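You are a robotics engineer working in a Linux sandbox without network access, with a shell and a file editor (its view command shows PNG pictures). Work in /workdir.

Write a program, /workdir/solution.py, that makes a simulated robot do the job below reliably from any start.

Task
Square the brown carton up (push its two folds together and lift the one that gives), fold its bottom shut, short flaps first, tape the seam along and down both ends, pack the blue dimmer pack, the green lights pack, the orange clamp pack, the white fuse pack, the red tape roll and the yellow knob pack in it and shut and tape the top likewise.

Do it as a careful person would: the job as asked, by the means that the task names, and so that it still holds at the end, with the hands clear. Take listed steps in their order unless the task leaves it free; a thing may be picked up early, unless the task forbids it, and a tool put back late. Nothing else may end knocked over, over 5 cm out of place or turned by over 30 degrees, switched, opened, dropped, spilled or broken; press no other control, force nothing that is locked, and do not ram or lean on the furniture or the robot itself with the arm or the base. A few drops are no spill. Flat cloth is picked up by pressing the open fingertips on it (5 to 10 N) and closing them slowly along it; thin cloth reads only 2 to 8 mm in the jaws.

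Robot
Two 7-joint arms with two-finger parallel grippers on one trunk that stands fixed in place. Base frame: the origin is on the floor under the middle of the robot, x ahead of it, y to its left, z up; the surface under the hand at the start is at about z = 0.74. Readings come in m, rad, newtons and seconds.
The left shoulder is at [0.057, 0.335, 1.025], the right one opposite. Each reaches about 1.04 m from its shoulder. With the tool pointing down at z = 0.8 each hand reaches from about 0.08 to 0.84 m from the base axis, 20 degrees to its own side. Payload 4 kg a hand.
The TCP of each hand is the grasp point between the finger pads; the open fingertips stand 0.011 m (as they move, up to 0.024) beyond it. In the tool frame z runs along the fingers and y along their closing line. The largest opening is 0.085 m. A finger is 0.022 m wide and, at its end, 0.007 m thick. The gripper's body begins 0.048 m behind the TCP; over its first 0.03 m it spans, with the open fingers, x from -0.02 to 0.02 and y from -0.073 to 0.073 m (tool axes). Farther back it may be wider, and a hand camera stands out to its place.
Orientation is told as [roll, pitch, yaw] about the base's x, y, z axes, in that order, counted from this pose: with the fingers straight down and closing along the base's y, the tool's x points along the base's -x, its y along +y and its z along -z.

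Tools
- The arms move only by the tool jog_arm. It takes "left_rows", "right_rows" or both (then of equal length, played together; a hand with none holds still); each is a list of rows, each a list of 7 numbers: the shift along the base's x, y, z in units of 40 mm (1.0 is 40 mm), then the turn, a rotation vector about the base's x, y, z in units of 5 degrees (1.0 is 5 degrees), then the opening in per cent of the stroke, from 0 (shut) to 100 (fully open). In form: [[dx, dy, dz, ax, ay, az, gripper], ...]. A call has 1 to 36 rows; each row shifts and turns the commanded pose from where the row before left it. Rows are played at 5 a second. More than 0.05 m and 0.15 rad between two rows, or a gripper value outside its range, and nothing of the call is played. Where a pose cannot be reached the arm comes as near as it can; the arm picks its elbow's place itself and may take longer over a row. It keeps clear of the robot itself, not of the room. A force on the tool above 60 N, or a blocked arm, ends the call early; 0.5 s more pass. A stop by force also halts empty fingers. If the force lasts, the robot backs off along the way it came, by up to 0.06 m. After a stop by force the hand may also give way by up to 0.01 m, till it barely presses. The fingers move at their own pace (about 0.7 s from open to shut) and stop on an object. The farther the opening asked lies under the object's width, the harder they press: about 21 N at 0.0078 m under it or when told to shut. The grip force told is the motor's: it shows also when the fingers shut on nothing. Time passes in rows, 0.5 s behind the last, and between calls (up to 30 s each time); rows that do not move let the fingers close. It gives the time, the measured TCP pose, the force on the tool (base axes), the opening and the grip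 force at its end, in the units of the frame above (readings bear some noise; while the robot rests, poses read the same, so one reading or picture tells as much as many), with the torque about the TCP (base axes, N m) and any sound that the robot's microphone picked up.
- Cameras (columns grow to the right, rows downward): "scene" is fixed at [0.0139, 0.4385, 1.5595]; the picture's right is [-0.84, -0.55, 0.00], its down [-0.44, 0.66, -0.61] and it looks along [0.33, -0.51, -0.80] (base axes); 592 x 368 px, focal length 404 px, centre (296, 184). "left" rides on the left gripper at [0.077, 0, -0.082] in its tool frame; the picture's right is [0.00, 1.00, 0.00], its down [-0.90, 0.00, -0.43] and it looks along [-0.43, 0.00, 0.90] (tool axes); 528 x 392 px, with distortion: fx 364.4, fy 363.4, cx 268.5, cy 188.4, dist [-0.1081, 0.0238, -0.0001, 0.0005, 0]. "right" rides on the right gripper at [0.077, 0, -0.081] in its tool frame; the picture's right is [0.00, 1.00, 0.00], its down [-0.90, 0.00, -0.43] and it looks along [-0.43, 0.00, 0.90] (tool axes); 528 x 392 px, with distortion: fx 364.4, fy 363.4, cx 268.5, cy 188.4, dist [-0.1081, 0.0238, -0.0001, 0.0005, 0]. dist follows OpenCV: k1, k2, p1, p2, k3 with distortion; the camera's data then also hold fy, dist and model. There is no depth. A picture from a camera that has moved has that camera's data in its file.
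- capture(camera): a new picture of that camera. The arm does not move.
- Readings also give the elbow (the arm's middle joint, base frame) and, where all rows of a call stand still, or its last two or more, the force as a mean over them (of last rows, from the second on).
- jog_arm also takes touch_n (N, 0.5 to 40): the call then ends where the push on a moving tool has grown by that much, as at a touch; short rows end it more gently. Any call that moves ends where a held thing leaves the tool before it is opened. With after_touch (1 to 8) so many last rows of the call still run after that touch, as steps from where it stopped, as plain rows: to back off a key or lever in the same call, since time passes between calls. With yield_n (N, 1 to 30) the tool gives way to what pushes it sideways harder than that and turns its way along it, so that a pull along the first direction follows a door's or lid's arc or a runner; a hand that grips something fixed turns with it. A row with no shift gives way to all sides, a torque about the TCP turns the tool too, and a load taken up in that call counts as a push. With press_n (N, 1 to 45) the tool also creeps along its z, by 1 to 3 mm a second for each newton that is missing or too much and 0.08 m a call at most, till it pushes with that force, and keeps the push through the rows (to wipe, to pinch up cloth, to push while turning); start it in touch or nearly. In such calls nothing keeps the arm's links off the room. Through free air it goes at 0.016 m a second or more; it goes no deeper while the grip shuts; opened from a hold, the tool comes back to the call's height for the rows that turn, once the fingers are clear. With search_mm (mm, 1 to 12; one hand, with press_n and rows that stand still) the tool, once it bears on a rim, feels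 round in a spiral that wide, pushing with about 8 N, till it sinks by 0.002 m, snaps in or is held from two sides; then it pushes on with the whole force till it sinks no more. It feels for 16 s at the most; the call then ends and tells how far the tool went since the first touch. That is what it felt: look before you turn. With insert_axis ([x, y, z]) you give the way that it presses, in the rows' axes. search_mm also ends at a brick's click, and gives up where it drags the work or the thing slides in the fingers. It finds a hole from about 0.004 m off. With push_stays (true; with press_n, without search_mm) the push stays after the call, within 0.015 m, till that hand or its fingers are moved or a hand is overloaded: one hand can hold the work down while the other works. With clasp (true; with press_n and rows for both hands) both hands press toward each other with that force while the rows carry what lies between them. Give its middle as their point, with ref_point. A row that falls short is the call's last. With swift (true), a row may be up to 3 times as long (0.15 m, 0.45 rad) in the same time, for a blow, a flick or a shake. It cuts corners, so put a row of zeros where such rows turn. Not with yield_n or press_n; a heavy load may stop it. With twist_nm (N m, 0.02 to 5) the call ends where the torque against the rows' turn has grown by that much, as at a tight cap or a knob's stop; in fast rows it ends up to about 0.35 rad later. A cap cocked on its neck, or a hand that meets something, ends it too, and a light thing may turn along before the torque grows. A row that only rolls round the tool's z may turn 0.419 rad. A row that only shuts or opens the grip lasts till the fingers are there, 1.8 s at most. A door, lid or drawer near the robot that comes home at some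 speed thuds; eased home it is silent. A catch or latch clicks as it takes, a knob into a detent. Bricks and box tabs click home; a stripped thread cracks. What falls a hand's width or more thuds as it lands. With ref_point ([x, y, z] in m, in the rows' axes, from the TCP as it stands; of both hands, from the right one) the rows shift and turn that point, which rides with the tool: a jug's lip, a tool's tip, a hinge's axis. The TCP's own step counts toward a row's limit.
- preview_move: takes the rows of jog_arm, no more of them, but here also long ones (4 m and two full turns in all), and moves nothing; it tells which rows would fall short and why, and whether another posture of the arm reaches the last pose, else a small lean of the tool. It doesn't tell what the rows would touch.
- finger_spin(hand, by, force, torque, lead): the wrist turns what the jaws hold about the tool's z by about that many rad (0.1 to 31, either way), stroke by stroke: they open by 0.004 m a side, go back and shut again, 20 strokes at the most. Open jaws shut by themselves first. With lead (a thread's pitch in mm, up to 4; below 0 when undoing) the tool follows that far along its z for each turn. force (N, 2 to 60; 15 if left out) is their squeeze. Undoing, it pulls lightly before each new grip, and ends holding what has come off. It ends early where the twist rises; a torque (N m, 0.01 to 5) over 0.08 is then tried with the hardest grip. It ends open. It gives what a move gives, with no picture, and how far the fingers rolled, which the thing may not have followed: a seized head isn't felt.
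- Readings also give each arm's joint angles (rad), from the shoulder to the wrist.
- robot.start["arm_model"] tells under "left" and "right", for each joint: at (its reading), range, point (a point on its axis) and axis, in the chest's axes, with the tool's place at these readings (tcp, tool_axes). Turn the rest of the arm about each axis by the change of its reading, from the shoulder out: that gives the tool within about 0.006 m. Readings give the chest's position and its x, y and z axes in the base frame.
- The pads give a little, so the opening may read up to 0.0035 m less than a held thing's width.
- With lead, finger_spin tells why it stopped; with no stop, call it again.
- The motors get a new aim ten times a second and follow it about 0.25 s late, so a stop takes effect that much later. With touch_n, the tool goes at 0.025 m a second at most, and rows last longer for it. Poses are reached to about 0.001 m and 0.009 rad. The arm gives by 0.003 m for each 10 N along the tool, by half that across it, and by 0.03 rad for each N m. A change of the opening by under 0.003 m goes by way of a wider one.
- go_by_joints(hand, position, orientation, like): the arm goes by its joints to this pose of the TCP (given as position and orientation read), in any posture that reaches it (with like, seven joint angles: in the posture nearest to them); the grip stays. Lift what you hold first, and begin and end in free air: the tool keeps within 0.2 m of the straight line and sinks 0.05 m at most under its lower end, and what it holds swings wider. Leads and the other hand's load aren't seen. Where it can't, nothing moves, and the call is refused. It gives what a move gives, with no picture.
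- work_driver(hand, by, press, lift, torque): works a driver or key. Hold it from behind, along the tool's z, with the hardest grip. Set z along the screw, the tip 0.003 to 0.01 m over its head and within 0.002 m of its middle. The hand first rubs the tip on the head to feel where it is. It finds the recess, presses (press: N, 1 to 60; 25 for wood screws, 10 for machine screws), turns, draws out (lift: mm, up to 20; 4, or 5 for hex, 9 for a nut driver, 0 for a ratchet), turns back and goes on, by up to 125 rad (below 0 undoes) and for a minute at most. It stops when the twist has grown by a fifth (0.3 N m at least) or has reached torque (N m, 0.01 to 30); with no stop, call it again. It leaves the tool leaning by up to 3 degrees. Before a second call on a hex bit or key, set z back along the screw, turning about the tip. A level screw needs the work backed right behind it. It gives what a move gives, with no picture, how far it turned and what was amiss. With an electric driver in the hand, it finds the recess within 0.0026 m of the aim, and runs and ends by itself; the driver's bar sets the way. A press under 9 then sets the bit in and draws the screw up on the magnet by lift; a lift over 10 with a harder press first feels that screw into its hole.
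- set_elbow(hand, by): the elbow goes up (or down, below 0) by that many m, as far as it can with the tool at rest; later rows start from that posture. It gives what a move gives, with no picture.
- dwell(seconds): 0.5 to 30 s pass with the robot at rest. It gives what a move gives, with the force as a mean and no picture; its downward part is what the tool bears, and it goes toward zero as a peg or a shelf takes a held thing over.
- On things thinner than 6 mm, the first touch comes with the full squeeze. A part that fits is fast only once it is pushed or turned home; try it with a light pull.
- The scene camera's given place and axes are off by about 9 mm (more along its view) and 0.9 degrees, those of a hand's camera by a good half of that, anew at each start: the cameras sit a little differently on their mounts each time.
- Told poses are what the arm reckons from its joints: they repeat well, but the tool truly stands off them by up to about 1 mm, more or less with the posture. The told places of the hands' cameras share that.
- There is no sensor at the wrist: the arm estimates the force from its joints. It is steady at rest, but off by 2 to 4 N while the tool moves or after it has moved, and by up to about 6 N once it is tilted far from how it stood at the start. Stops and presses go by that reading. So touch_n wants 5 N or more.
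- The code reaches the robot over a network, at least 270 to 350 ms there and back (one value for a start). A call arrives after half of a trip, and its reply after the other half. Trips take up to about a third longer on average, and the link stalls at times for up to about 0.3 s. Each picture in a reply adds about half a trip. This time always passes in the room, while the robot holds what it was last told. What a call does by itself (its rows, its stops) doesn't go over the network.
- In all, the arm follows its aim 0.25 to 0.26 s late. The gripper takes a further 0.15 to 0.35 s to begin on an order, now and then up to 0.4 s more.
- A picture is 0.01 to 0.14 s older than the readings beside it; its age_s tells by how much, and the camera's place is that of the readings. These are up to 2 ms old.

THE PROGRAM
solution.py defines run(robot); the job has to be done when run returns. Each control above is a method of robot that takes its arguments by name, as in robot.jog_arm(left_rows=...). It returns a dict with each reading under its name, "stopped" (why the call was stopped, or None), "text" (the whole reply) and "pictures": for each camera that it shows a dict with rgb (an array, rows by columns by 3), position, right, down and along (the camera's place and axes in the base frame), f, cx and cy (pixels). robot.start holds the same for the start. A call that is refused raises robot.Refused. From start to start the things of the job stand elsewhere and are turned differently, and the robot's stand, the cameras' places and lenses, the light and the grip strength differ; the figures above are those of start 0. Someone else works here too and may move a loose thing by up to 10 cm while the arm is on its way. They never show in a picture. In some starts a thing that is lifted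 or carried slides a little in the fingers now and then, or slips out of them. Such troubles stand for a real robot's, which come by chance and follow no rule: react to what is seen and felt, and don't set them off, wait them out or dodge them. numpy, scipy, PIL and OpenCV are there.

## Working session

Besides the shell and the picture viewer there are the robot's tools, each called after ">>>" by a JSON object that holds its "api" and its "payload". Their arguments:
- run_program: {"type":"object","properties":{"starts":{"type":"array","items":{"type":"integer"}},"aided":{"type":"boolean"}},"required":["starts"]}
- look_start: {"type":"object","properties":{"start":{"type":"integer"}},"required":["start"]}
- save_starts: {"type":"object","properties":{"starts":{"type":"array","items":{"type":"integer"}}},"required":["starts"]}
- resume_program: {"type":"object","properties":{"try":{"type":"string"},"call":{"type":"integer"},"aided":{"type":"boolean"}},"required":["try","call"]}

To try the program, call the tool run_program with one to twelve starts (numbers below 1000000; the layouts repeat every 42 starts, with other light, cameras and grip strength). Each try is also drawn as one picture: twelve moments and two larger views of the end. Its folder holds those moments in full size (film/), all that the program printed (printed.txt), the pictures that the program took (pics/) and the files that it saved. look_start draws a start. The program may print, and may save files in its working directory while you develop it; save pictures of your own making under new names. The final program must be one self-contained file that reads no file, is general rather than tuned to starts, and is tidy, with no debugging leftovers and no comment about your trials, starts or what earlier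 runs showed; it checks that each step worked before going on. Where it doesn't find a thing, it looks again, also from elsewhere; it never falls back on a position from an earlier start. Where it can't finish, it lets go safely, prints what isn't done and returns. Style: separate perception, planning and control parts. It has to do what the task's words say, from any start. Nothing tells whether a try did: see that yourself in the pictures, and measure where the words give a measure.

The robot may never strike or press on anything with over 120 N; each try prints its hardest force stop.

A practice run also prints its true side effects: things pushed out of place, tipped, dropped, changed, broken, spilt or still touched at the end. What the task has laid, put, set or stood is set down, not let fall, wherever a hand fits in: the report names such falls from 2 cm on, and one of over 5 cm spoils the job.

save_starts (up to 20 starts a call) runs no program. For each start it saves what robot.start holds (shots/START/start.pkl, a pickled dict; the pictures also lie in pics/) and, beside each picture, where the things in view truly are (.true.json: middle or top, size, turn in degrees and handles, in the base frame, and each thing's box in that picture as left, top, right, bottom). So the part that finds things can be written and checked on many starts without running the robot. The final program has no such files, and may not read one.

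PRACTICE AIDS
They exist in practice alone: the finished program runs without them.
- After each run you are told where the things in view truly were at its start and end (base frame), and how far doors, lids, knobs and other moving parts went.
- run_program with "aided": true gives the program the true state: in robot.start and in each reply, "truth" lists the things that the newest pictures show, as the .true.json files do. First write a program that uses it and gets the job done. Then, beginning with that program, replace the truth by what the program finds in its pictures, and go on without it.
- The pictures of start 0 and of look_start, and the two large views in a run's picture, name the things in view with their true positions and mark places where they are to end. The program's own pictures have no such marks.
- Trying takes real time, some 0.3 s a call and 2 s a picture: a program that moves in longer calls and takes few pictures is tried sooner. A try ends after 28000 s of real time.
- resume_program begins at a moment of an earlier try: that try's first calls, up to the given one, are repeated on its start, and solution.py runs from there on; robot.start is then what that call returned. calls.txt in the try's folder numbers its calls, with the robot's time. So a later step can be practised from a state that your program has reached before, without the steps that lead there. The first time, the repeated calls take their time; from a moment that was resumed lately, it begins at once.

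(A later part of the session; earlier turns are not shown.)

```bash
cd /workdir; cat src/c_control.py src/z_debug.py
```

```text
# ---------------------------------------------------------------- control

class Arms:
    """The two arms: queues rows for them, plays the rows and keeps the latest readings."""

    ROW_TIME = 0.2
    ROWS_A_CALL = 36

    def __init__(self, robot, planner):
        self.robot, self.planner, self.read = robot, planner, robot.start
        self.aim = {h: self.pose(h) for h in HANDS}         # where the queued rows end
        self.opening = {h: STROKE for h in HANDS}
        self.load = {h: NO_LOAD for h in HANDS}
        self.queue = []

    def call(self, name, **arguments):
        reply = getattr(self.robot, name)(**arguments)
        if 'left_position' in reply:
            self.read = reply
        return reply

    def pose(self, hand):
        turn = Rotation.from_euler('xyz', self.read[hand + '_orientation']).as_matrix()
        return frame(self.read[hand + '_position'], turn @ DOWN)

    def joints(self, hand):
        return np.array(self.read[hand + '_joint angles'])

    def force(self, hand):
        return np.array(self.read[hand + '_ft_force'])

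    def width(self, hand):
        return self.read[hand + '_width']

    def picture(self, camera):
        return self.call('capture', camera=camera)['pictures'][camera]

    def add(self, paths, speed=0.24, turn=0.74, opening=None):
        """Queue a path (or one pose) for each of the hands named, to be played together."""
        self.opening.update(opening or {})
        paths = {h: path if isinstance(path, list) else [path] for h, path in paths.items()}
        for i in range(max(map(len, paths.values()))):
            goal = {h: path[min(i, len(path) - 1)] for h, path in paths.items()}
            n = max(pieces(self.aim[h], goal[h], speed * self.ROW_TIME, turn * self.ROW_TIME) for h in goal)
            for j in range(n):
                poses = {h: blend(self.aim[h], goal[h], (j + 1) / n) for h in goal}
                self.queue.append((dict(self.aim) if j == 0 else {**self.queue[-1][0], **self.queue[-1][1]},
                                   poses, dict(self.opening)))
            self.aim.update(goal)
        return self

    def pause(self, hands, rows, opening=None):
        """Queue rows that stand still."""
        return self.add({h: [self.aim[h]] * rows for h in hands}, opening=opening)

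    def play(self, carrying=False, **options):
        """Play the queue. Returns why it ended early (a touch, a lost load), or None."""
        queue, self.queue = self.queue, []
        while queue:
            part, queue = queue[:self.ROWS_A_CALL], queue[self.ROWS_A_CALL:]
            hands = [h for h in HANDS if any(h in poses for _, poses, _ in part)]
            rows = {h + '_rows': [self.row(before[h], poses.get(h, before[h]), opening[h])
                                  for before, poses, opening in part] for h in hands}
            stop = self.call('jog_arm', **rows, **options)['stopped']
            if not stop:
                continue
            goal, row = dict(self.aim), re.search(r'row (\d+)', stop)
            self.aim = {h: self.pose(h) for h in HANDS}
            if 'left the tool' in stop and not carrying and row:
                left_over = part[int(row.group(1)) - 1:] + queue
                before, poses, opening = left_over[0]
                self.add({**before, **poses}, opening=opening)
                queue, self.queue = self.queue + left_over[1:], []
                self.aim, self.opening = goal, dict(left_over[-1][2])
            elif 'left the tool' in stop or ('touch_n' in options and 'touch' in stop):
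                return stop
            else:
                raise Trouble('an arm was stopped: ' + stop)
        return None

    @staticmethod
    def row(before, after, opening):
        step, turn = (place(after) - place(before)) / 0.04, np.degrees(turn_between(before, after)) / 5
        return [*map(float, step), *map(float, turn), float(np.clip(100 * opening / STROKE, 0, 100))]

    def move(self, paths, speed=0.24, turn=0.74, opening=None, **options):
        return self.add(paths, speed, turn, opening).play(**options)

    def swing(self, hand, joints, goal):
        """Go straight through joint space to the posture `joints`, whose pose is `goal`."""
        start = self.joints(hand)
        n = int(np.abs(joints - start).max() / 1.1) + 1
        for i in range(1, n + 1):
            q = start + (joints - start) * i / n
            p, R, _, _ = self.planner.chains[hand].forward(q[None])
            pose = goal if i == n else frame(p[0], R[0])
            angles = Rotation.from_matrix(pose[:3, :3] @ DOWN).as_euler('xyz')
            stop = self.call('go_by_joints', hand=hand, position=place(pose).tolist(), orientation=angles.tolist(),
                             like=q.tolist())['stopped']
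            self.aim[hand] = self.pose(hand) if stop else pose
            if stop:
                raise Trouble('an arm was stopped: ' + stop)

    def approach(self, options, touches=(), opening=None, what='a move'):
        """Choose how to do a move and queue the way to its start.

        Each option holds, for one hand or for both, a list of ways whose paths are equally long.
        Returns the way chosen for each hand.
        """
        self.play()
        cost, order = BARRED, None
        for option in options if isinstance(options, list) else [options]:
            cost, order = min((cost, order), self.planner.choose(self, option, touches), key=lambda pair: pair[0])
            if cost < GOOD * len(option):
                break
        if order is None:
            raise Trouble('no arm posture for ' + what)
        plans = dict(order)
        if len(order) == 2 and all(plan.joints is None for plan in plans.values()) and \
                ball_gap(plans['left'].lead_balls[:, None], plans['right'].lead_balls).min() > 0.04:
            leads = {h: refine([self.aim[h]] + plan.lead, step=0.047, turn=0.146)[0][1:] for h, plan in order}
            self.add(leads, opening=opening)
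        else:
            for hand, plan in order:
                if plan.lead:
                    self.add({hand: plan.lead}, opening=opening)
                if plan.joints is not None:
                    self.play()
                    self.swing(hand, plan.joints, plan.after[0])
                    self.add({hand: plan.after[1]}, opening=opening)
        return {h: plan.way for h, plan in order}


# ---------------------------------------------------------------- debugging (not in the final program)
import sys, traceback, pickle, time, os
np.set_printoptions(precision=4, suppress=True, linewidth=170)
TRUTH = {}
class Spy:
    def __init__(s, robot):
        s.r = robot; s.n = 0; s.start = dict(robot.start); s.Refused = robot.Refused; s.last = s.start
        if 'arm_model' not in s.start:
            s.start['arm_model'] = pickle.load(open('/workdir/shots/19/start.pkl', 'rb'))['arm_model']
        s.note(robot.start)
    def note(s, r):
        for t in r.get('truth') or []: TRUTH[t['name']] = dict(t, at=s.n)
    def __getattr__(s, name):
        def f(**k):
            r = getattr(s.r, name)(**k); s.n += 1; s.note(r)
            if 'left_position' in r:
                s.last = r
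                with open('log.txt', 'a') as fh: fh.write(repr((s.n, name, k, {a: b for a, b in r.items() if a not in ('text', 'pictures')})) + '\n')
                extra = [l for l in r['text'].split('\n') if not l.startswith(('t:', 'left_', 'right_', 'chest', 'left joints', 'right joints', 'hardest', 'stops so'))]
                if extra or r['stopped']: print(f'  [{s.n}] TEXT', [e[:150] for e in extra] or r['stopped'])
            return r
        return f
SPY = None
def say(*a): print(f"[{SPY.n} {SPY.last['t']:.0f}s]", *a)
def report(arms, tag=''):
    c = TRUTH.get('brown carton', {})
    def state(h):
        e = (place(arms.pose(h)) - place(arms.aim[h])) * 1000
        return f"{h[0].upper()} F{arms.force(h).round(1)} e{e.round(1)} w{arms.width(h)*1000:.1f}"
    say(tag, c.get('centre'), c.get('yaw'), c.get('tilt'), ' '.join(f"{''.join(w[0] for w in n.split()[2:])}={x['now']:.1f}" for n, x in sorted(TRUTH.items()) if 'now' in x and abs(x['now']) > 0.6 and n.split()[2:] not in (['back', 'wall'], ['right', 'wall'])), state('left'), state('right'))
def save(name, job):
    if type(SPY.r).__name__ == 'Mock': return say('CHECKPOINT', name)
    arms = job.arms; arms.play()
    pickle.dump(dict(n=SPY.n, aim=arms.aim, opening=arms.opening, load=arms.load, room=arms.planner.room.__dict__, truth=TRUTH,
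                     job={k: v for k, v in job.__dict__.items() if k not in ('arms', 'room', 'eyes')}), open(f'/workdir/ck/{name}.pkl', 'wb'))
    say('CHECKPOINT', name, SPY.n)
def load(name, job):
    d = pickle.load(open(f'/workdir/ck/{name}.pkl', 'rb')); arms = job.arms
    SPY.n = d['n']; arms.aim, arms.opening, arms.load = d['aim'], d['opening'], d['load']
    if type(SPY.r).__name__ == 'Mock':
        import glob
        rows = [eval(l) for f in sorted(glob.glob('/workdir/runs/*/log.txt'))[-6:] for l in open(f)]
        r = [r for n, _, _, r in rows if n <= d['n'] and all(norm(vec(*r[h + '_position']) - place(d['aim'][h])) < 0.02 for h in HANDS)][-1]
        for h in HANDS: SPY.r.q[h] = np.array(r[h + '_joint angles']); SPY.r.cmd[h] = d['aim'][h]
        arms.read = SPY.r.reply()
    arms.planner.room.__dict__.update(d['room']); job.__dict__.update(d['job'])
    for k, v in d['truth'].items(): TRUTH.setdefault(k, v)
def run(robot):
    global SPY
    out = sys.stdout
    if type(robot).__name__ != 'Mock': sys.stdout = open('out.txt', 'w', buffering=1)
    SPY = Spy(robot)
    try: main(SPY)
    except Exception: traceback.print_exc(file=sys.stdout)
    sys.stdout = out
def why(pl, hand, path, load, touches):
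    ch = pl.chains[hand]; path, = refine(path)
    span = norm([apply(M, (0, 0, -0.3095)) - ch.shoulder for M in path], axis=1)
    s = f'{hand} span {span.min():.2f}-{span.max():.2f}'
    q = ch.postures(path[0])
    if not len(q): return s + ' no posture'
    c, miss = ch.track(q, path); cost, b = pl.rate(hand, c, load, touches); cost += BARRED * (miss > LOST); i = cost.argmin(); b = b[i]
    hg = pl.room.gap(b[:, HAND], touches); mg = np.minimum(c[i] - ch.limits[:, 0], ch.limits[:, 1] - c[i])
    return s + ' cost %.1f arm %.3f hand %.3f@%s own %.3f margin %.2f@%s jump %.2f miss %.3f n %d/%d' % (cost[i], pl.room.gap(b[:, 2:ARM.stop]).min(), hg.min(), tuple(map(int, np.unravel_index(hg.argmin(), hg.shape))), ball_gap(b[:, :len(UPPER_ARM)], b[:, HAND]).min(), mg.min(), tuple(map(int, np.unravel_index(mg.argmin(), mg.shape))), np.abs(np.diff(c[i], axis=0)).max() if len(path) > 1 else 0, miss[i], (cost < 100).sum(), len(path))
_choose = Planner.choose
def _spy_choose(self, arms, ways, touches):
    t = time.time(); best = _choose(self, arms, ways, touches)
    say('  plan %.1fs' % (time.time() - t), 'cost %.1f' % best[0], [(h[0], '%.1f' % p.cost, [w is p.way for w in ways[h]].index(True), len(p.lead), None if p.joints is None else p.joints.round(1).tolist()) for h, p in best[1] or ()])
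    if (best[1] is None and not os.environ.get('NOWHY')) or os.environ.get('WHY'):
        for h in ways:
            for i, w in enumerate(ways[h][:30]): print('     ', i, why(self, h, w.path, arms.load[h], touches))
    return best
Planner.choose = _spy_choose
_rate = Planner.rate
def _spy_rate(self, hand, course, load, touches=None):
    cost, b = _rate(self, hand, course, load, touches)
    if os.environ.get('LEAD') and touches is None:
        ch = self.chains[hand]; i = cost.argmin(); hg = self.room.gap(b[i][:, HAND]); ag = self.room.gap(b[i][:, 2:ARM.stop]); own = ball_gap(b[i][:, :len(UPPER_ARM)], b[i][:, HAND])
        print('      lead', hand, len(course), 'cost %.1f arm %.3f@%s hand %.3f@%s own %.3f@%d margin %.2f jump %.2f' % (cost[i], ag.min(), np.unravel_index(ag.argmin(), ag.shape)[0], hg.min(), tuple(map(int, np.unravel_index(hg.argmin(), hg.shape))), own.min(), own.argmin(), ch.margin(course[i]).min(), np.abs(np.diff(course[i], axis=0)).max()))
    return cost, b
Planner.rate = _spy_rate
```

```bash
cd /workdir; cat src/e_steps.py dev/x0.py
```

```text
# ---------------------------------------------------------------- the steps

RIM = HEIGHT / 2
CLASP_OPENING = 0.06


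def box_size(flaps_below, flaps_above):
    """Centre offset and size of the block that the standing carton fills."""
    low, high = RIM + FLAP * flaps_below + CARD, RIM + FLAP * flaps_above + CARD
    return vec(0, 0, (high - low) / 2), vec(LENGTH + 2 * CARD, WIDTH + 2 * CARD, low + high)


def wall_grip(normal, lean, slant, point):
    """Both fingertips' narrow sides on a wall: the hand leans toward `lean`, `slant` degrees off the wall.

    The camera is on the side away from the wall, unless the hand stands off it steeply enough.
    """
    side = 1 if slant < 60 else -1
    R = axes_from(-(normal * sin(slant) + lean * cos(slant)), normal * side)
    return with_point(point, R, (-FINGER * side, 0, tip_depth(CLASP_OPENING)))


def flap_tip(outward, hinge, angle, radius, lean, along=0.0):
    """Shut fingers on the outside of a flap that has turned inward by `angle`."""
    run, face = EZ * cos(angle) - outward * sin(angle), outward * cos(angle) + EZ * sin(angle)
    R = axes_from(-(EZ * cos(lean) + outward * sin(lean)), outward)
    point = hinge + np.cross(EZ, outward) * along + run * radius + face * (CARD / 2 + FINGER * abs(face @ R[:, 0]))
    return with_point(point, R, (0, 0, tip_depth(0)))


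class Job:
    def __init__(self, robot):
        self.room = Room()
        self.arms = Arms(robot, Planner(robot.start, self.room))
        self.box = None

    def set_box(self, pose, flaps_below, flaps_above):
        self.box = pose
        offset, size = box_size(flaps_below, flaps_above)
        self.room.put('carton', pose @ frame(offset), size)

    def square(self, flat):
        """`flat` lies on the table under the middle of the lower wall, its y toward the left fold."""
        arms, mouth = self.arms, STROKE

        def left(y, lean):
            return flat @ with_point((0, y, 2 * FINGER * sin(lean)), rx(-lean) @ rz(-90) @ DOWN,
                                     (-FINGER, 0, tip_depth(CLASP_OPENING)))

        def right(y, z, lean, finger, yaw):
            side = finger * (mouth / 2 + 0.001 * (finger + 1)) * cos(yaw)
            return flat @ with_point((0, y, z), rx(lean) @ rz(yaw) @ DOWN, (0, side, tip_depth(mouth)))

        def pushing(a, yaw):
            press, slide = np.interp(a, (8, 20, 45), (0.025, 0.008, 0.002)), 0.11 * (1 - cos(a))
            rise = WIDTH * sin(a) + np.interp(a, (0, 8, 20, 90), (0.0087, 0.0087, 0.0024, -0.001))
            return (left(LENGTH / 2 - slide - press, np.interp(a, (20, 50, 90), (9, 13, 26))),
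                    right(-LENGTH / 2 - slide + press - WIDTH * cos(a), rise, 25, -1, yaw))

        def leaning(a, lean, yaw, lift=-0.003):
            return right(-LENGTH / 2 - 0.115 + mouth - WIDTH * cos(a), 0.0065 + 0.137 * sin(a) + lift, lean, 1, yaw)

        angles = (0, 4, 8, 12, 16, 20, 30, 45, 60, 75, 90)
        near = left(LENGTH / 2 + 0.007, 9)
        arc = [pushing(a, 0)[0] for a in angles]
        away = [shifted(arc[-1], flat[:3, :3] @ step) for step in (vec(0, 0.03, 0), vec(0, 0.16, 0.24))]
        ways = {'left': [Way([raised(near, 0.12), near] + arc + arc[-1:] * 2 + away + away[-1:] * 5)], 'right': []}
        for yaw in (0, 180):
            near = right(-LENGTH / 2 - WIDTH - 0.010, 0.0087, 25, -1, yaw)
            level = [leaning(90, 25, yaw)] + [leaning(90, 0, yaw)] * 3
            over = [leaning(a, 0, yaw) for a in np.linspace(99, 135, 5)]
            ways['right'].append(Way([raised(near, 0.12), near] + [pushing(a, yaw)[1] for a in angles] + level + over))
        way = arms.approach(ways, ('table', 'carton'), {'left': CLASP_OPENING, 'right': mouth}, 'squaring')
        lefts, rights = way['left'].path, way['right'].path
        arms.add({'left': raised(lefts[1], 0.02), 'right': raised(rights[1], 0.02)})
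        arms.add({'left': lefts[1], 'right': rights[1]}, speed=0.06)
        arms.move({'left': lefts[2], 'right': rights[2]}, speed=0.03)
        report(arms, 'push')
        for i in range(3, 8):
            arms.move({'left': lefts[i], 'right': rights[i]}, speed=0.04)
            report(arms, 'opening')
        assert TRUTH['brown carton left wall']['now'] > 12 or type(SPY.r).__name__ == 'Mock'
        arms.move({'left': lefts[8:13], 'right': rights[8:13]}, speed=0.07)
        report(arms, 'up')
        arms.add({'right': rights[13]}, speed=0.03).add({'right': rights[14]}, speed=0.06, turn=0.5)
        arms.move({'left': away})
        report(arms, 'held')
        arms.move({'right': rights[17:]}, speed=0.07)
        report(arms, 'over')
        arms.add({'right': rights[:15:-1]}, speed=0.1)
        arms.move({'right': raised(rights[16], 0.08)})
        report(arms, 'free')
        self.set_box(flat @ frame((0, -0.11, WIDTH / 2 + CARD), rz(90) @ rx(-90)), 1, 1)

    def carry(self, course, normal, half, leans, contact=(0, 0, 0), squeeze=0.006):
        """Clasp the carton by the two walls that face along `normal` and lead it through `course`."""
        arms, ways = self.arms, {h: [] for h in HANDS}
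        for h, lean, slant in itertools.product(HANDS, leans, (33, 47, 66)):
            n = normal * SIDE[h]
            off, on = (wall_grip(n, lean, slant, contact + n * (half + gap)) for gap in (0.022, -squeeze))
            first, last = course[0] @ off, course[-1] @ off
            ways[h].append(Way([raised(first, 0.1), first] + [B @ on for B in course] + [last, raised(last, 0.1)]))
        way = arms.approach(ways, ('carton',), dict.fromkeys(HANDS, CLASP_OPENING), 'carrying the carton')
        path = {h: way[h].path for h in HANDS}
        arms.add({h: path[h][1] for h in HANDS})
        arms.move({h: path[h][2] for h in HANDS}, speed=0.05)
        report(arms, 'clasped')
        arms.add({h: path[h][3:-3] for h in HANDS}, speed=0.12, turn=0.5)
        arms.move({h: path[h][-3] for h in HANDS}, speed=0.04, carrying=True)
        report(arms, 'set down')
        arms.add({h: path[h][-2] for h in HANDS}, speed=0.05)
        arms.move({h: path[h][-1] for h in HANDS})
        report(arms, 'let go')

    @staticmethod
    def course(start, goal, corners):
        """Poses of the carton from start to goal, with its lowest corner just clear of the table."""
        poses = [blend(start, goal, share) for share in np.linspace(0, 1, pieces(start, goal, 1.0, 0.14) + 1)]
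        return [start] + [raised(B, TABLE_Z + 0.015 - apply(B, corners)[:, 2].min()) for B in poses] + [goal]

    def corners(self, flaps_below, flaps_above):
        offset, size = box_size(flaps_below, flaps_above)
        return offset + np.array(list(itertools.product((-0.5, 0.5), repeat=3))) * size

    def stand_up(self, spot, yaw):
        goal = frame((*spot, TABLE_Z + RIM + FLAP), rz(yaw))
        leans = [EZ * sin(a) - EY * cos(a) for a in (20, 40, 60, 80)]
        self.carry(self.course(self.box, goal, self.corners(1, 1)), EX, LENGTH / 2 + CARD, leans)
        self.set_box(goal, 1, 1)

    def turn_to(self, spot, yaw):
        """Pinch a long flap and swing the empty carton round by it."""
        arms, goal, options = self.arms, frame((*spot, place(self.box)[2]), rz(yaw)), []
        course = [raised(blend(self.box, goal, share), 0.03) for share in np.linspace(0, 1, 7)]
        for h in ('right', 'left'):
            options.append({h: []})
            for side, flip, pitch in itertools.product((-1, 1), (0, 180), (0, -25, 25)):
                grip = frame((0, side * (WIDTH + CARD) / 2, RIM + 0.05), ry(pitch) @ rz(flip) @ DOWN)
                back = grip @ frame((0, 0, -0.06))
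                options[-1][h].append(Way([self.box @ back] + [B @ grip for B in [self.box] + course + [goal]] + [goal @ back]))
        (hand, way), = arms.approach(options, ('carton',), what='turning the carton').items()
        arms.add({hand: way.path[1]}, speed=0.1, opening={hand: 0.04}).play()
        arms.pause([hand], 1, {hand: 0}).play()
        report(arms, 'pinched')
        arms.move({hand: way.path[2]}, speed=0.05, carrying=True)
        arms.picture('scene')
        report(arms, 'lifted')
        arms.move({hand: way.path[3:-2]}, speed=0.1, turn=0.5, carrying=True)
        report(arms, 'turned')
        arms.move({hand: way.path[-2]}, speed=0.05, carrying=True)
        report(arms, 'down')
        arms.pause([hand], 4, {hand: 0.04}).move({hand: way.path[-1]})
        report(arms, 'free')
        self.set_box(goal, 1, 1)

    def fold_pair(self, axis, half, height, angles, radius, leans):
        arms, ways = self.arms, {h: [] for h in HANDS}
        for h, (first, last) in itertools.product(HANDS, leans):
            outward = axis * SIDE[h]
            arc = [self.box @ flap_tip(outward, outward * half + EZ * height, a, radius, lean)
                   for a, lean in zip(angles, np.linspace(first, last, len(angles)))]
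            before = shifted(arc[0], self.box[:3, :3] @ outward * 0.025)
            ways[h].append(Way([raised(before, 0.02), before] + arc + [arc[-1] @ frame((0, 0, -0.13))]))
        way = arms.approach(ways, ('carton',), dict.fromkeys(HANDS, 0), 'folding flaps')
        path = {h: way[h].path for h in HANDS}
        arms.add({h: path[h][1] for h in HANDS})
        for i in range(2, len(path['left']) - 1, 2):
            arms.move({h: path[h][i:min(i + 2, len(path[h]) - 1)] for h in HANDS}, speed=0.06)
            report(arms, 'fold')
        arms.picture('scene')
        arms.move({h: path[h][-1] for h in HANDS}, speed=0.12)
        report(arms, 'folded')

def setup(job, dx=0, dy=0):
    r=job.room; r.wall_y=-0.725+dy
    r.put('leaflet', frame((0.70+dx,-0.195+dy,0.84),ry(36)), (0.12,0.46,0.36))
    r.put('gun', frame((0.41+dx,-0.53+dy,0.77)), (0.32,0.14,0.06))
    r.put('goods', frame((0.39+dx,0.14+dy,0.765)), (0.27,0.19,0.052))
def show_truth():
    for n,t in TRUTH.items():
        if 'carton' in n and 'leaflet' not in n or 'tape' in n: print('   ',{k:v for k,v in t.items() if k not in ('box','moves','shut_open','handles')})
both=lambda f:{h:f(h) for h in HANDS}
def true_box(job):
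    a,b=vec(*TRUTH['brown carton']['centre']),TRUTH['brown carton inside']
    yaw=yaw_of(job.box)+wrap(TRUTH['brown carton']['yaw']-yaw_of(job.box),180)
    return frame((*b['top'][:2],a[2]),rz(yaw))
GUN_BALLS=np.array([(0,0,0,0.028),(-0.05,0.025,0,0.035),(-0.105,0.058,0,0.06),(-0.16,0.035,0,0.03),(-0.24,0.0335,0,0.02),(-0.285,0.0335,0,0.027)])
def gun_load(GT): return np.column_stack([apply(inverse(GT),GUN_BALLS[:,:3]),GUN_BALLS[:,3]])
def gun_in_hand(arms,GT):
    G=arms.pose('right')@inverse(GT); g=TRUTH['blue tape gun']
    c=apply(inverse(G),g['centre']); h=apply(inverse(G),g['handles'][0])
    a=atan2(h[2]-c[2],c[0]-h[0]); m=(c+h)/2
    D=frame([m[0],0,m[2]],ry(a))@frame([0.1885,0,0]); out=inverse(D)@GT
    print('   in hand: turned %.1f'%a,'tcp',place(out).round(4),'tau %.1f'%np.degrees(np.arcsin(out[0,2])),'y',c[1].round(4),h[1].round(4))
    return out
def view_ends(job,B):
    arms=job.arms
    arms.move({'left':raised(arms.aim['left'],0.08)},opening={'left':STROKE})
    for yaw,x,pitch in ((180,0.11,0),(0,-0.11,0)):
        try:
            w=arms.approach({'left':[Way([B@frame((x,y,RIM+0.06),rx(-l)@rz(yaw)@DOWN)]) for y,l in ((0.02,15),(0.04,25),(0.02,35))]})
            arms.play(); arms.picture('left')
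        except Trouble as e: print(e)
    arms.picture('scene')
_true_box=true_box
def true_box(job): return job.box if type(SPY.r).__name__=='Mock' else _true_box(job)
_gun_in_hand=gun_in_hand
def gun_in_hand(arms,GT): return GT if type(SPY.r).__name__=='Mock' else _gun_in_hand(arms,GT)
def _true_box(job):
    c=TRUTH['brown carton']; yaw=yaw_of(job.box)+wrap(c['yaw']-yaw_of(job.box),180); R=rz(yaw)
    near=[t for n,t in TRUTH.items() if n in ('brown carton left wall','brown carton right wall','brown carton back wall')]
    t=max(near,key=lambda t:t['at']); lw=180-t['now'] if 'back' in t['name'] else t['now']
    F=vec(*c['centre']); n=R[:,1]*np.sign((place(job.box)-F)@R[:,1])
    return frame(F+n*(0.00175+0.07*sin(lw))+rz(c['yaw'])[:,0]*0.07*cos(lw),R)
def park(job):
    arms=job.arms; arms.move(both(lambda h:shifted(arms.aim[h],(0,0.1*SIDE[h],0.05))))
```

```bash
cd /workdir; for n in 8 11 12; do echo "#### x$n"; cat dev/x$n.py; done
```

```text
#### x8
def main(robot):
    job=Job(robot); setup(job); arms=job.arms
    job.square(frame((0.37,-0.125,TABLE_Z))); arms.picture('scene'); report(arms)
    assert TRUTH['brown carton left wall']['now']>70 or type(SPY.r).__name__=='Mock'
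    job.stand_up((0.39,-0.21),85); arms.picture("scene"); job.set_box(true_box(job),1,1); job.turn_to((0.40,-0.16),42)
    arms.picture('scene'); job.set_box(true_box(job),1,1); print(job.box); save('stood',job)
    half,height=LENGTH/2+CARD/2,RIM-CARD
    def tip(h,a,lean=15,r=0.05):
        o=EX*SIDE[h]; return job.box@flap_tip(o,o*half+EZ*height,a,r,lean)
    arms.approach(both(lambda h:[Way([raised(shifted(tip(h,0),job.box[:3,0]*SIDE[h]*0.025),0.02)]+[tip(h,a) for a in (0,45,90,135)])]),('carton',),both(lambda h:0))
    arms.add(both(lambda h:[tip(h,a,15 if a<120 else 8) for a in np.linspace(0,155,11)]),speed=0.07).pause(HANDS,20).play(); report(arms,'over')
    say(arms.read['left_grasp_force'],arms.read['right_grasp_force'])
    arms.move(both(lambda h:[tip(h,a,12) for a in np.linspace(155,60,5)]+[raised(tip(h,60,12),0.08)]),speed=0.12); arms.picture('scene'); report(arms,'short')
    job.set_box(true_box(job),1,1)
    half,height=WIDTH/2+CARD/2,RIM
    def tip(h,a,lean=25,r=0.042):
        o=EY*SIDE[h]; return job.box@flap_tip(o,o*half+EZ*height,a,r,lean)
    arms.approach(both(lambda h:[Way([raised(shifted(tip(h,0),job.box[:3,1]*SIDE[h]*0.025),0.02)]+[tip(h,a) for a in (0,45,90)])]),('carton',),both(lambda h:0))
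    arms.move(both(lambda h:[tip(h,a) for a in (0,15,30,45,60,75,90,100)]),speed=0.06); report(arms,f'long')
    arms.pause(HANDS,10).play()
    arms.move(both(lambda h:[tip(h,75),tip(h,45),shifted(raised(tip(h,45),0.06),job.box[:3,1]*SIDE[h]*0.08)]),speed=0.12); arms.picture('scene'); report(arms,'long')
    job.set_box(true_box(job),1,0.6)
    save('long',job)
    G0=frame([0.5515,-0.5755,0.769]); GT=frame([-0.188,0.0335,0.0],ry(-14)@rz(180)@DOWN); pick=G0@GT
    nose=frame((0.012,0,-0.029))
    def swung(a): return frame(place(G0@nose@frame(R=ry(a))@inverse(nose)@GT),pick[:3,:3])
    arms.approach({'right':[Way([raised(pick,0.12),pick,raised(pick,0.25)])]},('gun','table'),{'right':0.05})
    arms.add({'right':raised(pick,0.03)}).move({'right':pick},speed=0.05); arms.picture('right'); report(arms,'at gun'); arms.pause(['right'],5,{'right':0}).play()
    for a in (10,20,30,40):
        arms.move({'right':[swung(a-5),swung(a)]},speed=0.05,carrying=True); arms.picture('right'); report(arms,'swing'); gun_in_hand(arms,GT)
    arms.move({'right':raised(pick,0.25)},speed=0.1,carrying=True); arms.picture('right')
    job.GT=gun_in_hand(arms,GT); arms.load['right']=gun_load(job.GT); job.room.drop('gun')
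    say(arms.read['left_grasp_force'],arms.read['right_grasp_force'])
    top=RIM+CARD/2
    def hold(x,z,pitch,roll,flip): return job.box@with_point((x,0,top+z),ry(-pitch)@rx(-roll)@rz(flip)@DOWN,(0,0,tip_depth(0.07)))
    w=arms.approach({'left':[Way([hold(-0.04,0.07,p,0,f),hold(-0.04,-0.007,p,0,f)]) for p in (15,) for f in (0,)]},('carton',),{'left':0.07})['left']
    arms.move({'left':w.path[1]},speed=0.05); arms.picture('scene'); report(arms,'held')
    save('gun',job)
#### x11
def gun_pose(arms,GT):
    """true gun pose in hand, in-plane too"""
    arms.picture('right'); G=arms.pose('right')@inverse(GT); g=TRUTH['blue tape gun']
    c=apply(inverse(G),g['centre']); h=apply(inverse(G),g['handles'][0])
    print('      gun centre',((c-vec(-0.1415,0.0505,0))*1000).round(1),'handle',(h*1000).round(1),'age',SPY.n-g['at'])
def main(robot):
    job=Job(robot); arms=job.arms; load('far',job); GT=job.GT
    B=job.box
    top=RIM+CARD/2; end=LENGTH/2+CARD; r=0.012
    def W(x,z,phi): return B@frame((x,0,z),ry(phi)@rx(90))@GT
    def rep(t,pic=False):
        if pic: arms.picture('scene')
        G=inverse(B)@arms.pose('right')@inverse(GT); R=B[:3,:3].T; c=TRUTH['brown carton']
        say(t,'roller',((place(G)-vec(0,0,top))*1000).round(1),'F',(R@arms.force('right')).round(1),'M',(R@arms.read['right_wrist_torque']).round(2),'FL',(R@arms.force('left')).round(1),'w%.1f'%(1000*arms.width('right')),c['centre'],c['yaw'],c['tilt'],arms.joints('right').round(2))
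    def elbow():
        r=arms.call('set_elbow',hand='right',by=0.3); print('  after',arms.joints('right'),arms.read['right_elbow'],r['stopped']); rep('elbow')
    d=-0.014
    arms.move({'right':W(end+r+d,top-0.055,86)},speed=0.03); rep(f'press {d}')
    arms.move({'right':W(end+r+d,top-0.010,86)},speed=0.04); rep('up')
    arms.move({'right':[W(end+r-0.005,top+0.004,86),W(end+0.003,top+r,86),W(end-0.006,top+r-0.001,86),W(end-0.016,top+r-0.004,86)]},speed=0.03); rep('corner')
    arms.move({'right':W(0.03,top+r-0.004,86)},speed=0.05); rep('half')
    arms.move({'left':[raised(arms.aim['left'],0.03),shifted(raised(arms.aim['left'],0.05),B[:3,1]*0.18)]},speed=0.15,opening={'left':STROKE}); rep('off',1)
    elbow()
    for x,phi,p in ((0.0,74,0.004),(-0.03,62,0.006),(-0.06,50,0.008),(-0.09,38,0.010)):
        arms.move({'right':W(x,top+r-p,phi)},speed=0.05,turn=0.3); rep(f'x {x}')
    rep('',1); gun_pose(arms,GT)
    elbow()
    hold=lambda z: B@with_point((0.045,0.02,top+z),rx(-30)@rz(-90)@DOWN,(FINGER,0,tip_depth(0.04)))
    arms.move({'left':hold(0.03)},opening={'left':0.04}); arms.move({'left':hold(-0.007)},speed=0.04); rep('hold',1)
    save('near',job)
    phi=35
    arms.move({'right':[W(-end+0.002,top+r-0.004,phi),W(-end-0.012,top+r-0.001,phi),W(-end-r-0.009,top+0.002,phi),W(-end-r-0.008,top-0.016,phi)]},speed=0.03); rep('corner')
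    arms.move({'right':W(-end-r+0.008,top-0.016,phi)},speed=0.03); rep('in'); gun_pose(arms,GT)
    for z in (-0.03,-0.045,-0.06):
        arms.move({'right':W(-end-r+0.008,top+z,phi)},speed=0.03); rep(f'z {z}')
    rep('',1); gun_pose(arms,GT); save('leg',job)
    for phi in (40,45,50,55,60):
        arms.move({'right':W(-end-r+0.008,top-0.06,phi)},speed=0.03,turn=0.2); rep(f'phi {phi}')
    rep('',1)
    for x,z in ((0.005,-0.06),(0.02,-0.06),(0.04,-0.06)):
        arms.move({'right':W(-end-r-x,top+z,55)},speed=0.03); rep(f'away {x}')
    rep('',1); gun_pose(arms,GT)
    arms.move({'right':W(-end-r-0.04,top+0.05,70)},speed=0.05); rep('gone',1); save('cut',job)
#### x12
def gun_pose(arms,GT):
    arms.picture('right'); G=arms.pose('right')@inverse(GT); g=TRUTH['blue tape gun']
    c=apply(inverse(G),g['centre']); h=apply(inverse(G),g['handles'][0])
    print('      gun centre',((c-vec(-0.1415,0.0505,0))*1000).round(1),'handle',(h*1000).round(1),'age',SPY.n-g['at'])
def swivel(ch,q,goal,by):
    """posture for the same pose with the elbow turned by `by` rad of null-space motion"""
    q=q[None].copy()
    for i in range(int(abs(by)/0.02)):
        p,R,j,a=ch.forward(q); J=np.concatenate([np.cross(a,p[:,None]-j),a],2)[0].T
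        n=np.linalg.svd(J)[2][-1]
        if i==0: last=n*np.sign(n[0])*np.sign(by)
        last=n*np.sign(n@last); q,_=ch.step(q+0.02*last,goal)
    return ch.step(q,goal)[0][0]
def main(robot):
    job=Job(robot); arms=job.arms; load('near',job); GT=job.GT
    B=job.box
    top=RIM+CARD/2; end=LENGTH/2+CARD; r=0.012
    def W(x,z,phi): return B@frame((x,0,z),ry(phi)@rx(90))@GT
    def rep(t,pic=False):
        if pic: arms.picture('scene')
        G=inverse(B)@arms.pose('right')@inverse(GT); R=B[:3,:3].T; c=TRUTH['brown carton']
        say(t,'roller',((place(G)-vec(0,0,top))*1000).round(1),'F',(R@arms.force('right')).round(1),'M',(R@arms.read['right_wrist_torque']).round(2),'FL',(R@arms.force('left')).round(1),'w%.1f'%(1000*arms.width('right')),c['centre'],c['yaw'],c['tilt'],arms.joints('right').round(2))
    ch=arms.planner.chains['right']; phi=37; best=[]
    path,=refine([arms.aim['right'],W(-end-r-0.009,top,phi),W(-end-r,top-0.05,phi)])
    for by in (-0.4,-0.2,0.02,0.2,0.4):
        q=swivel(ch,arms.joints('right'),arms.aim['right'],by); c,m=ch.track(q[None],path); b=ch.balls(c,arms.load['right'])[0]
        own=ball_gap(b[:,:5],b[:,HAND]).min(); print(by,q.round(2),own,b[0,4]); best.append((own,by,q))
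    _,by,q=max(best,key=lambda t:t[0])
    arms.swing('right',swivel(ch,arms.joints('right'),arms.aim['right'],by/2),arms.aim['right']); rep('swung')
    arms.swing('right',q,arms.aim['right']); rep('swung'); gun_pose(arms,GT); save('near2',job)
    arms.move({'right':[W(-end+0.002,top+r-0.004,phi),W(-end-0.012,top+r-0.001,phi),W(-end-r-0.009,top+0.002,phi),W(-end-r-0.008,top-0.014,phi)]},speed=0.03); rep('corner')
    arms.move({'right':W(-end-r+0.008,top-0.014,phi)},speed=0.03); rep('in'); gun_pose(arms,GT)
    for z in (-0.025,-0.035,-0.045):
        arms.move({'right':W(-end-r+0.008,top+z,phi)},speed=0.03); rep(f'z {z}')
    rep('',1); gun_pose(arms,GT)
    for phi in (42,46,49,52,55,58):
        arms.move({'right':W(-end-r+0.008,top-0.045,phi)},speed=0.03,turn=0.2); rep(f'phi {phi}')
    rep('',1)
    for x,z in ((0.005,-0.045),(0.04,-0.045)):
        arms.move({'right':W(-end-r-x,top+z,55)},speed=0.03); rep(f'away {x}')
    rep('',1); gun_pose(arms,GT)
    arms.move({'right':[W(-end-r-0.04,top+0.05,70),shifted(W(-end-r-0.04,top+0.05,70),(0.1,-0.12,0))]},speed=0.05); rep('gone',1); save('cut',job)
    view_ends(job,B)
```

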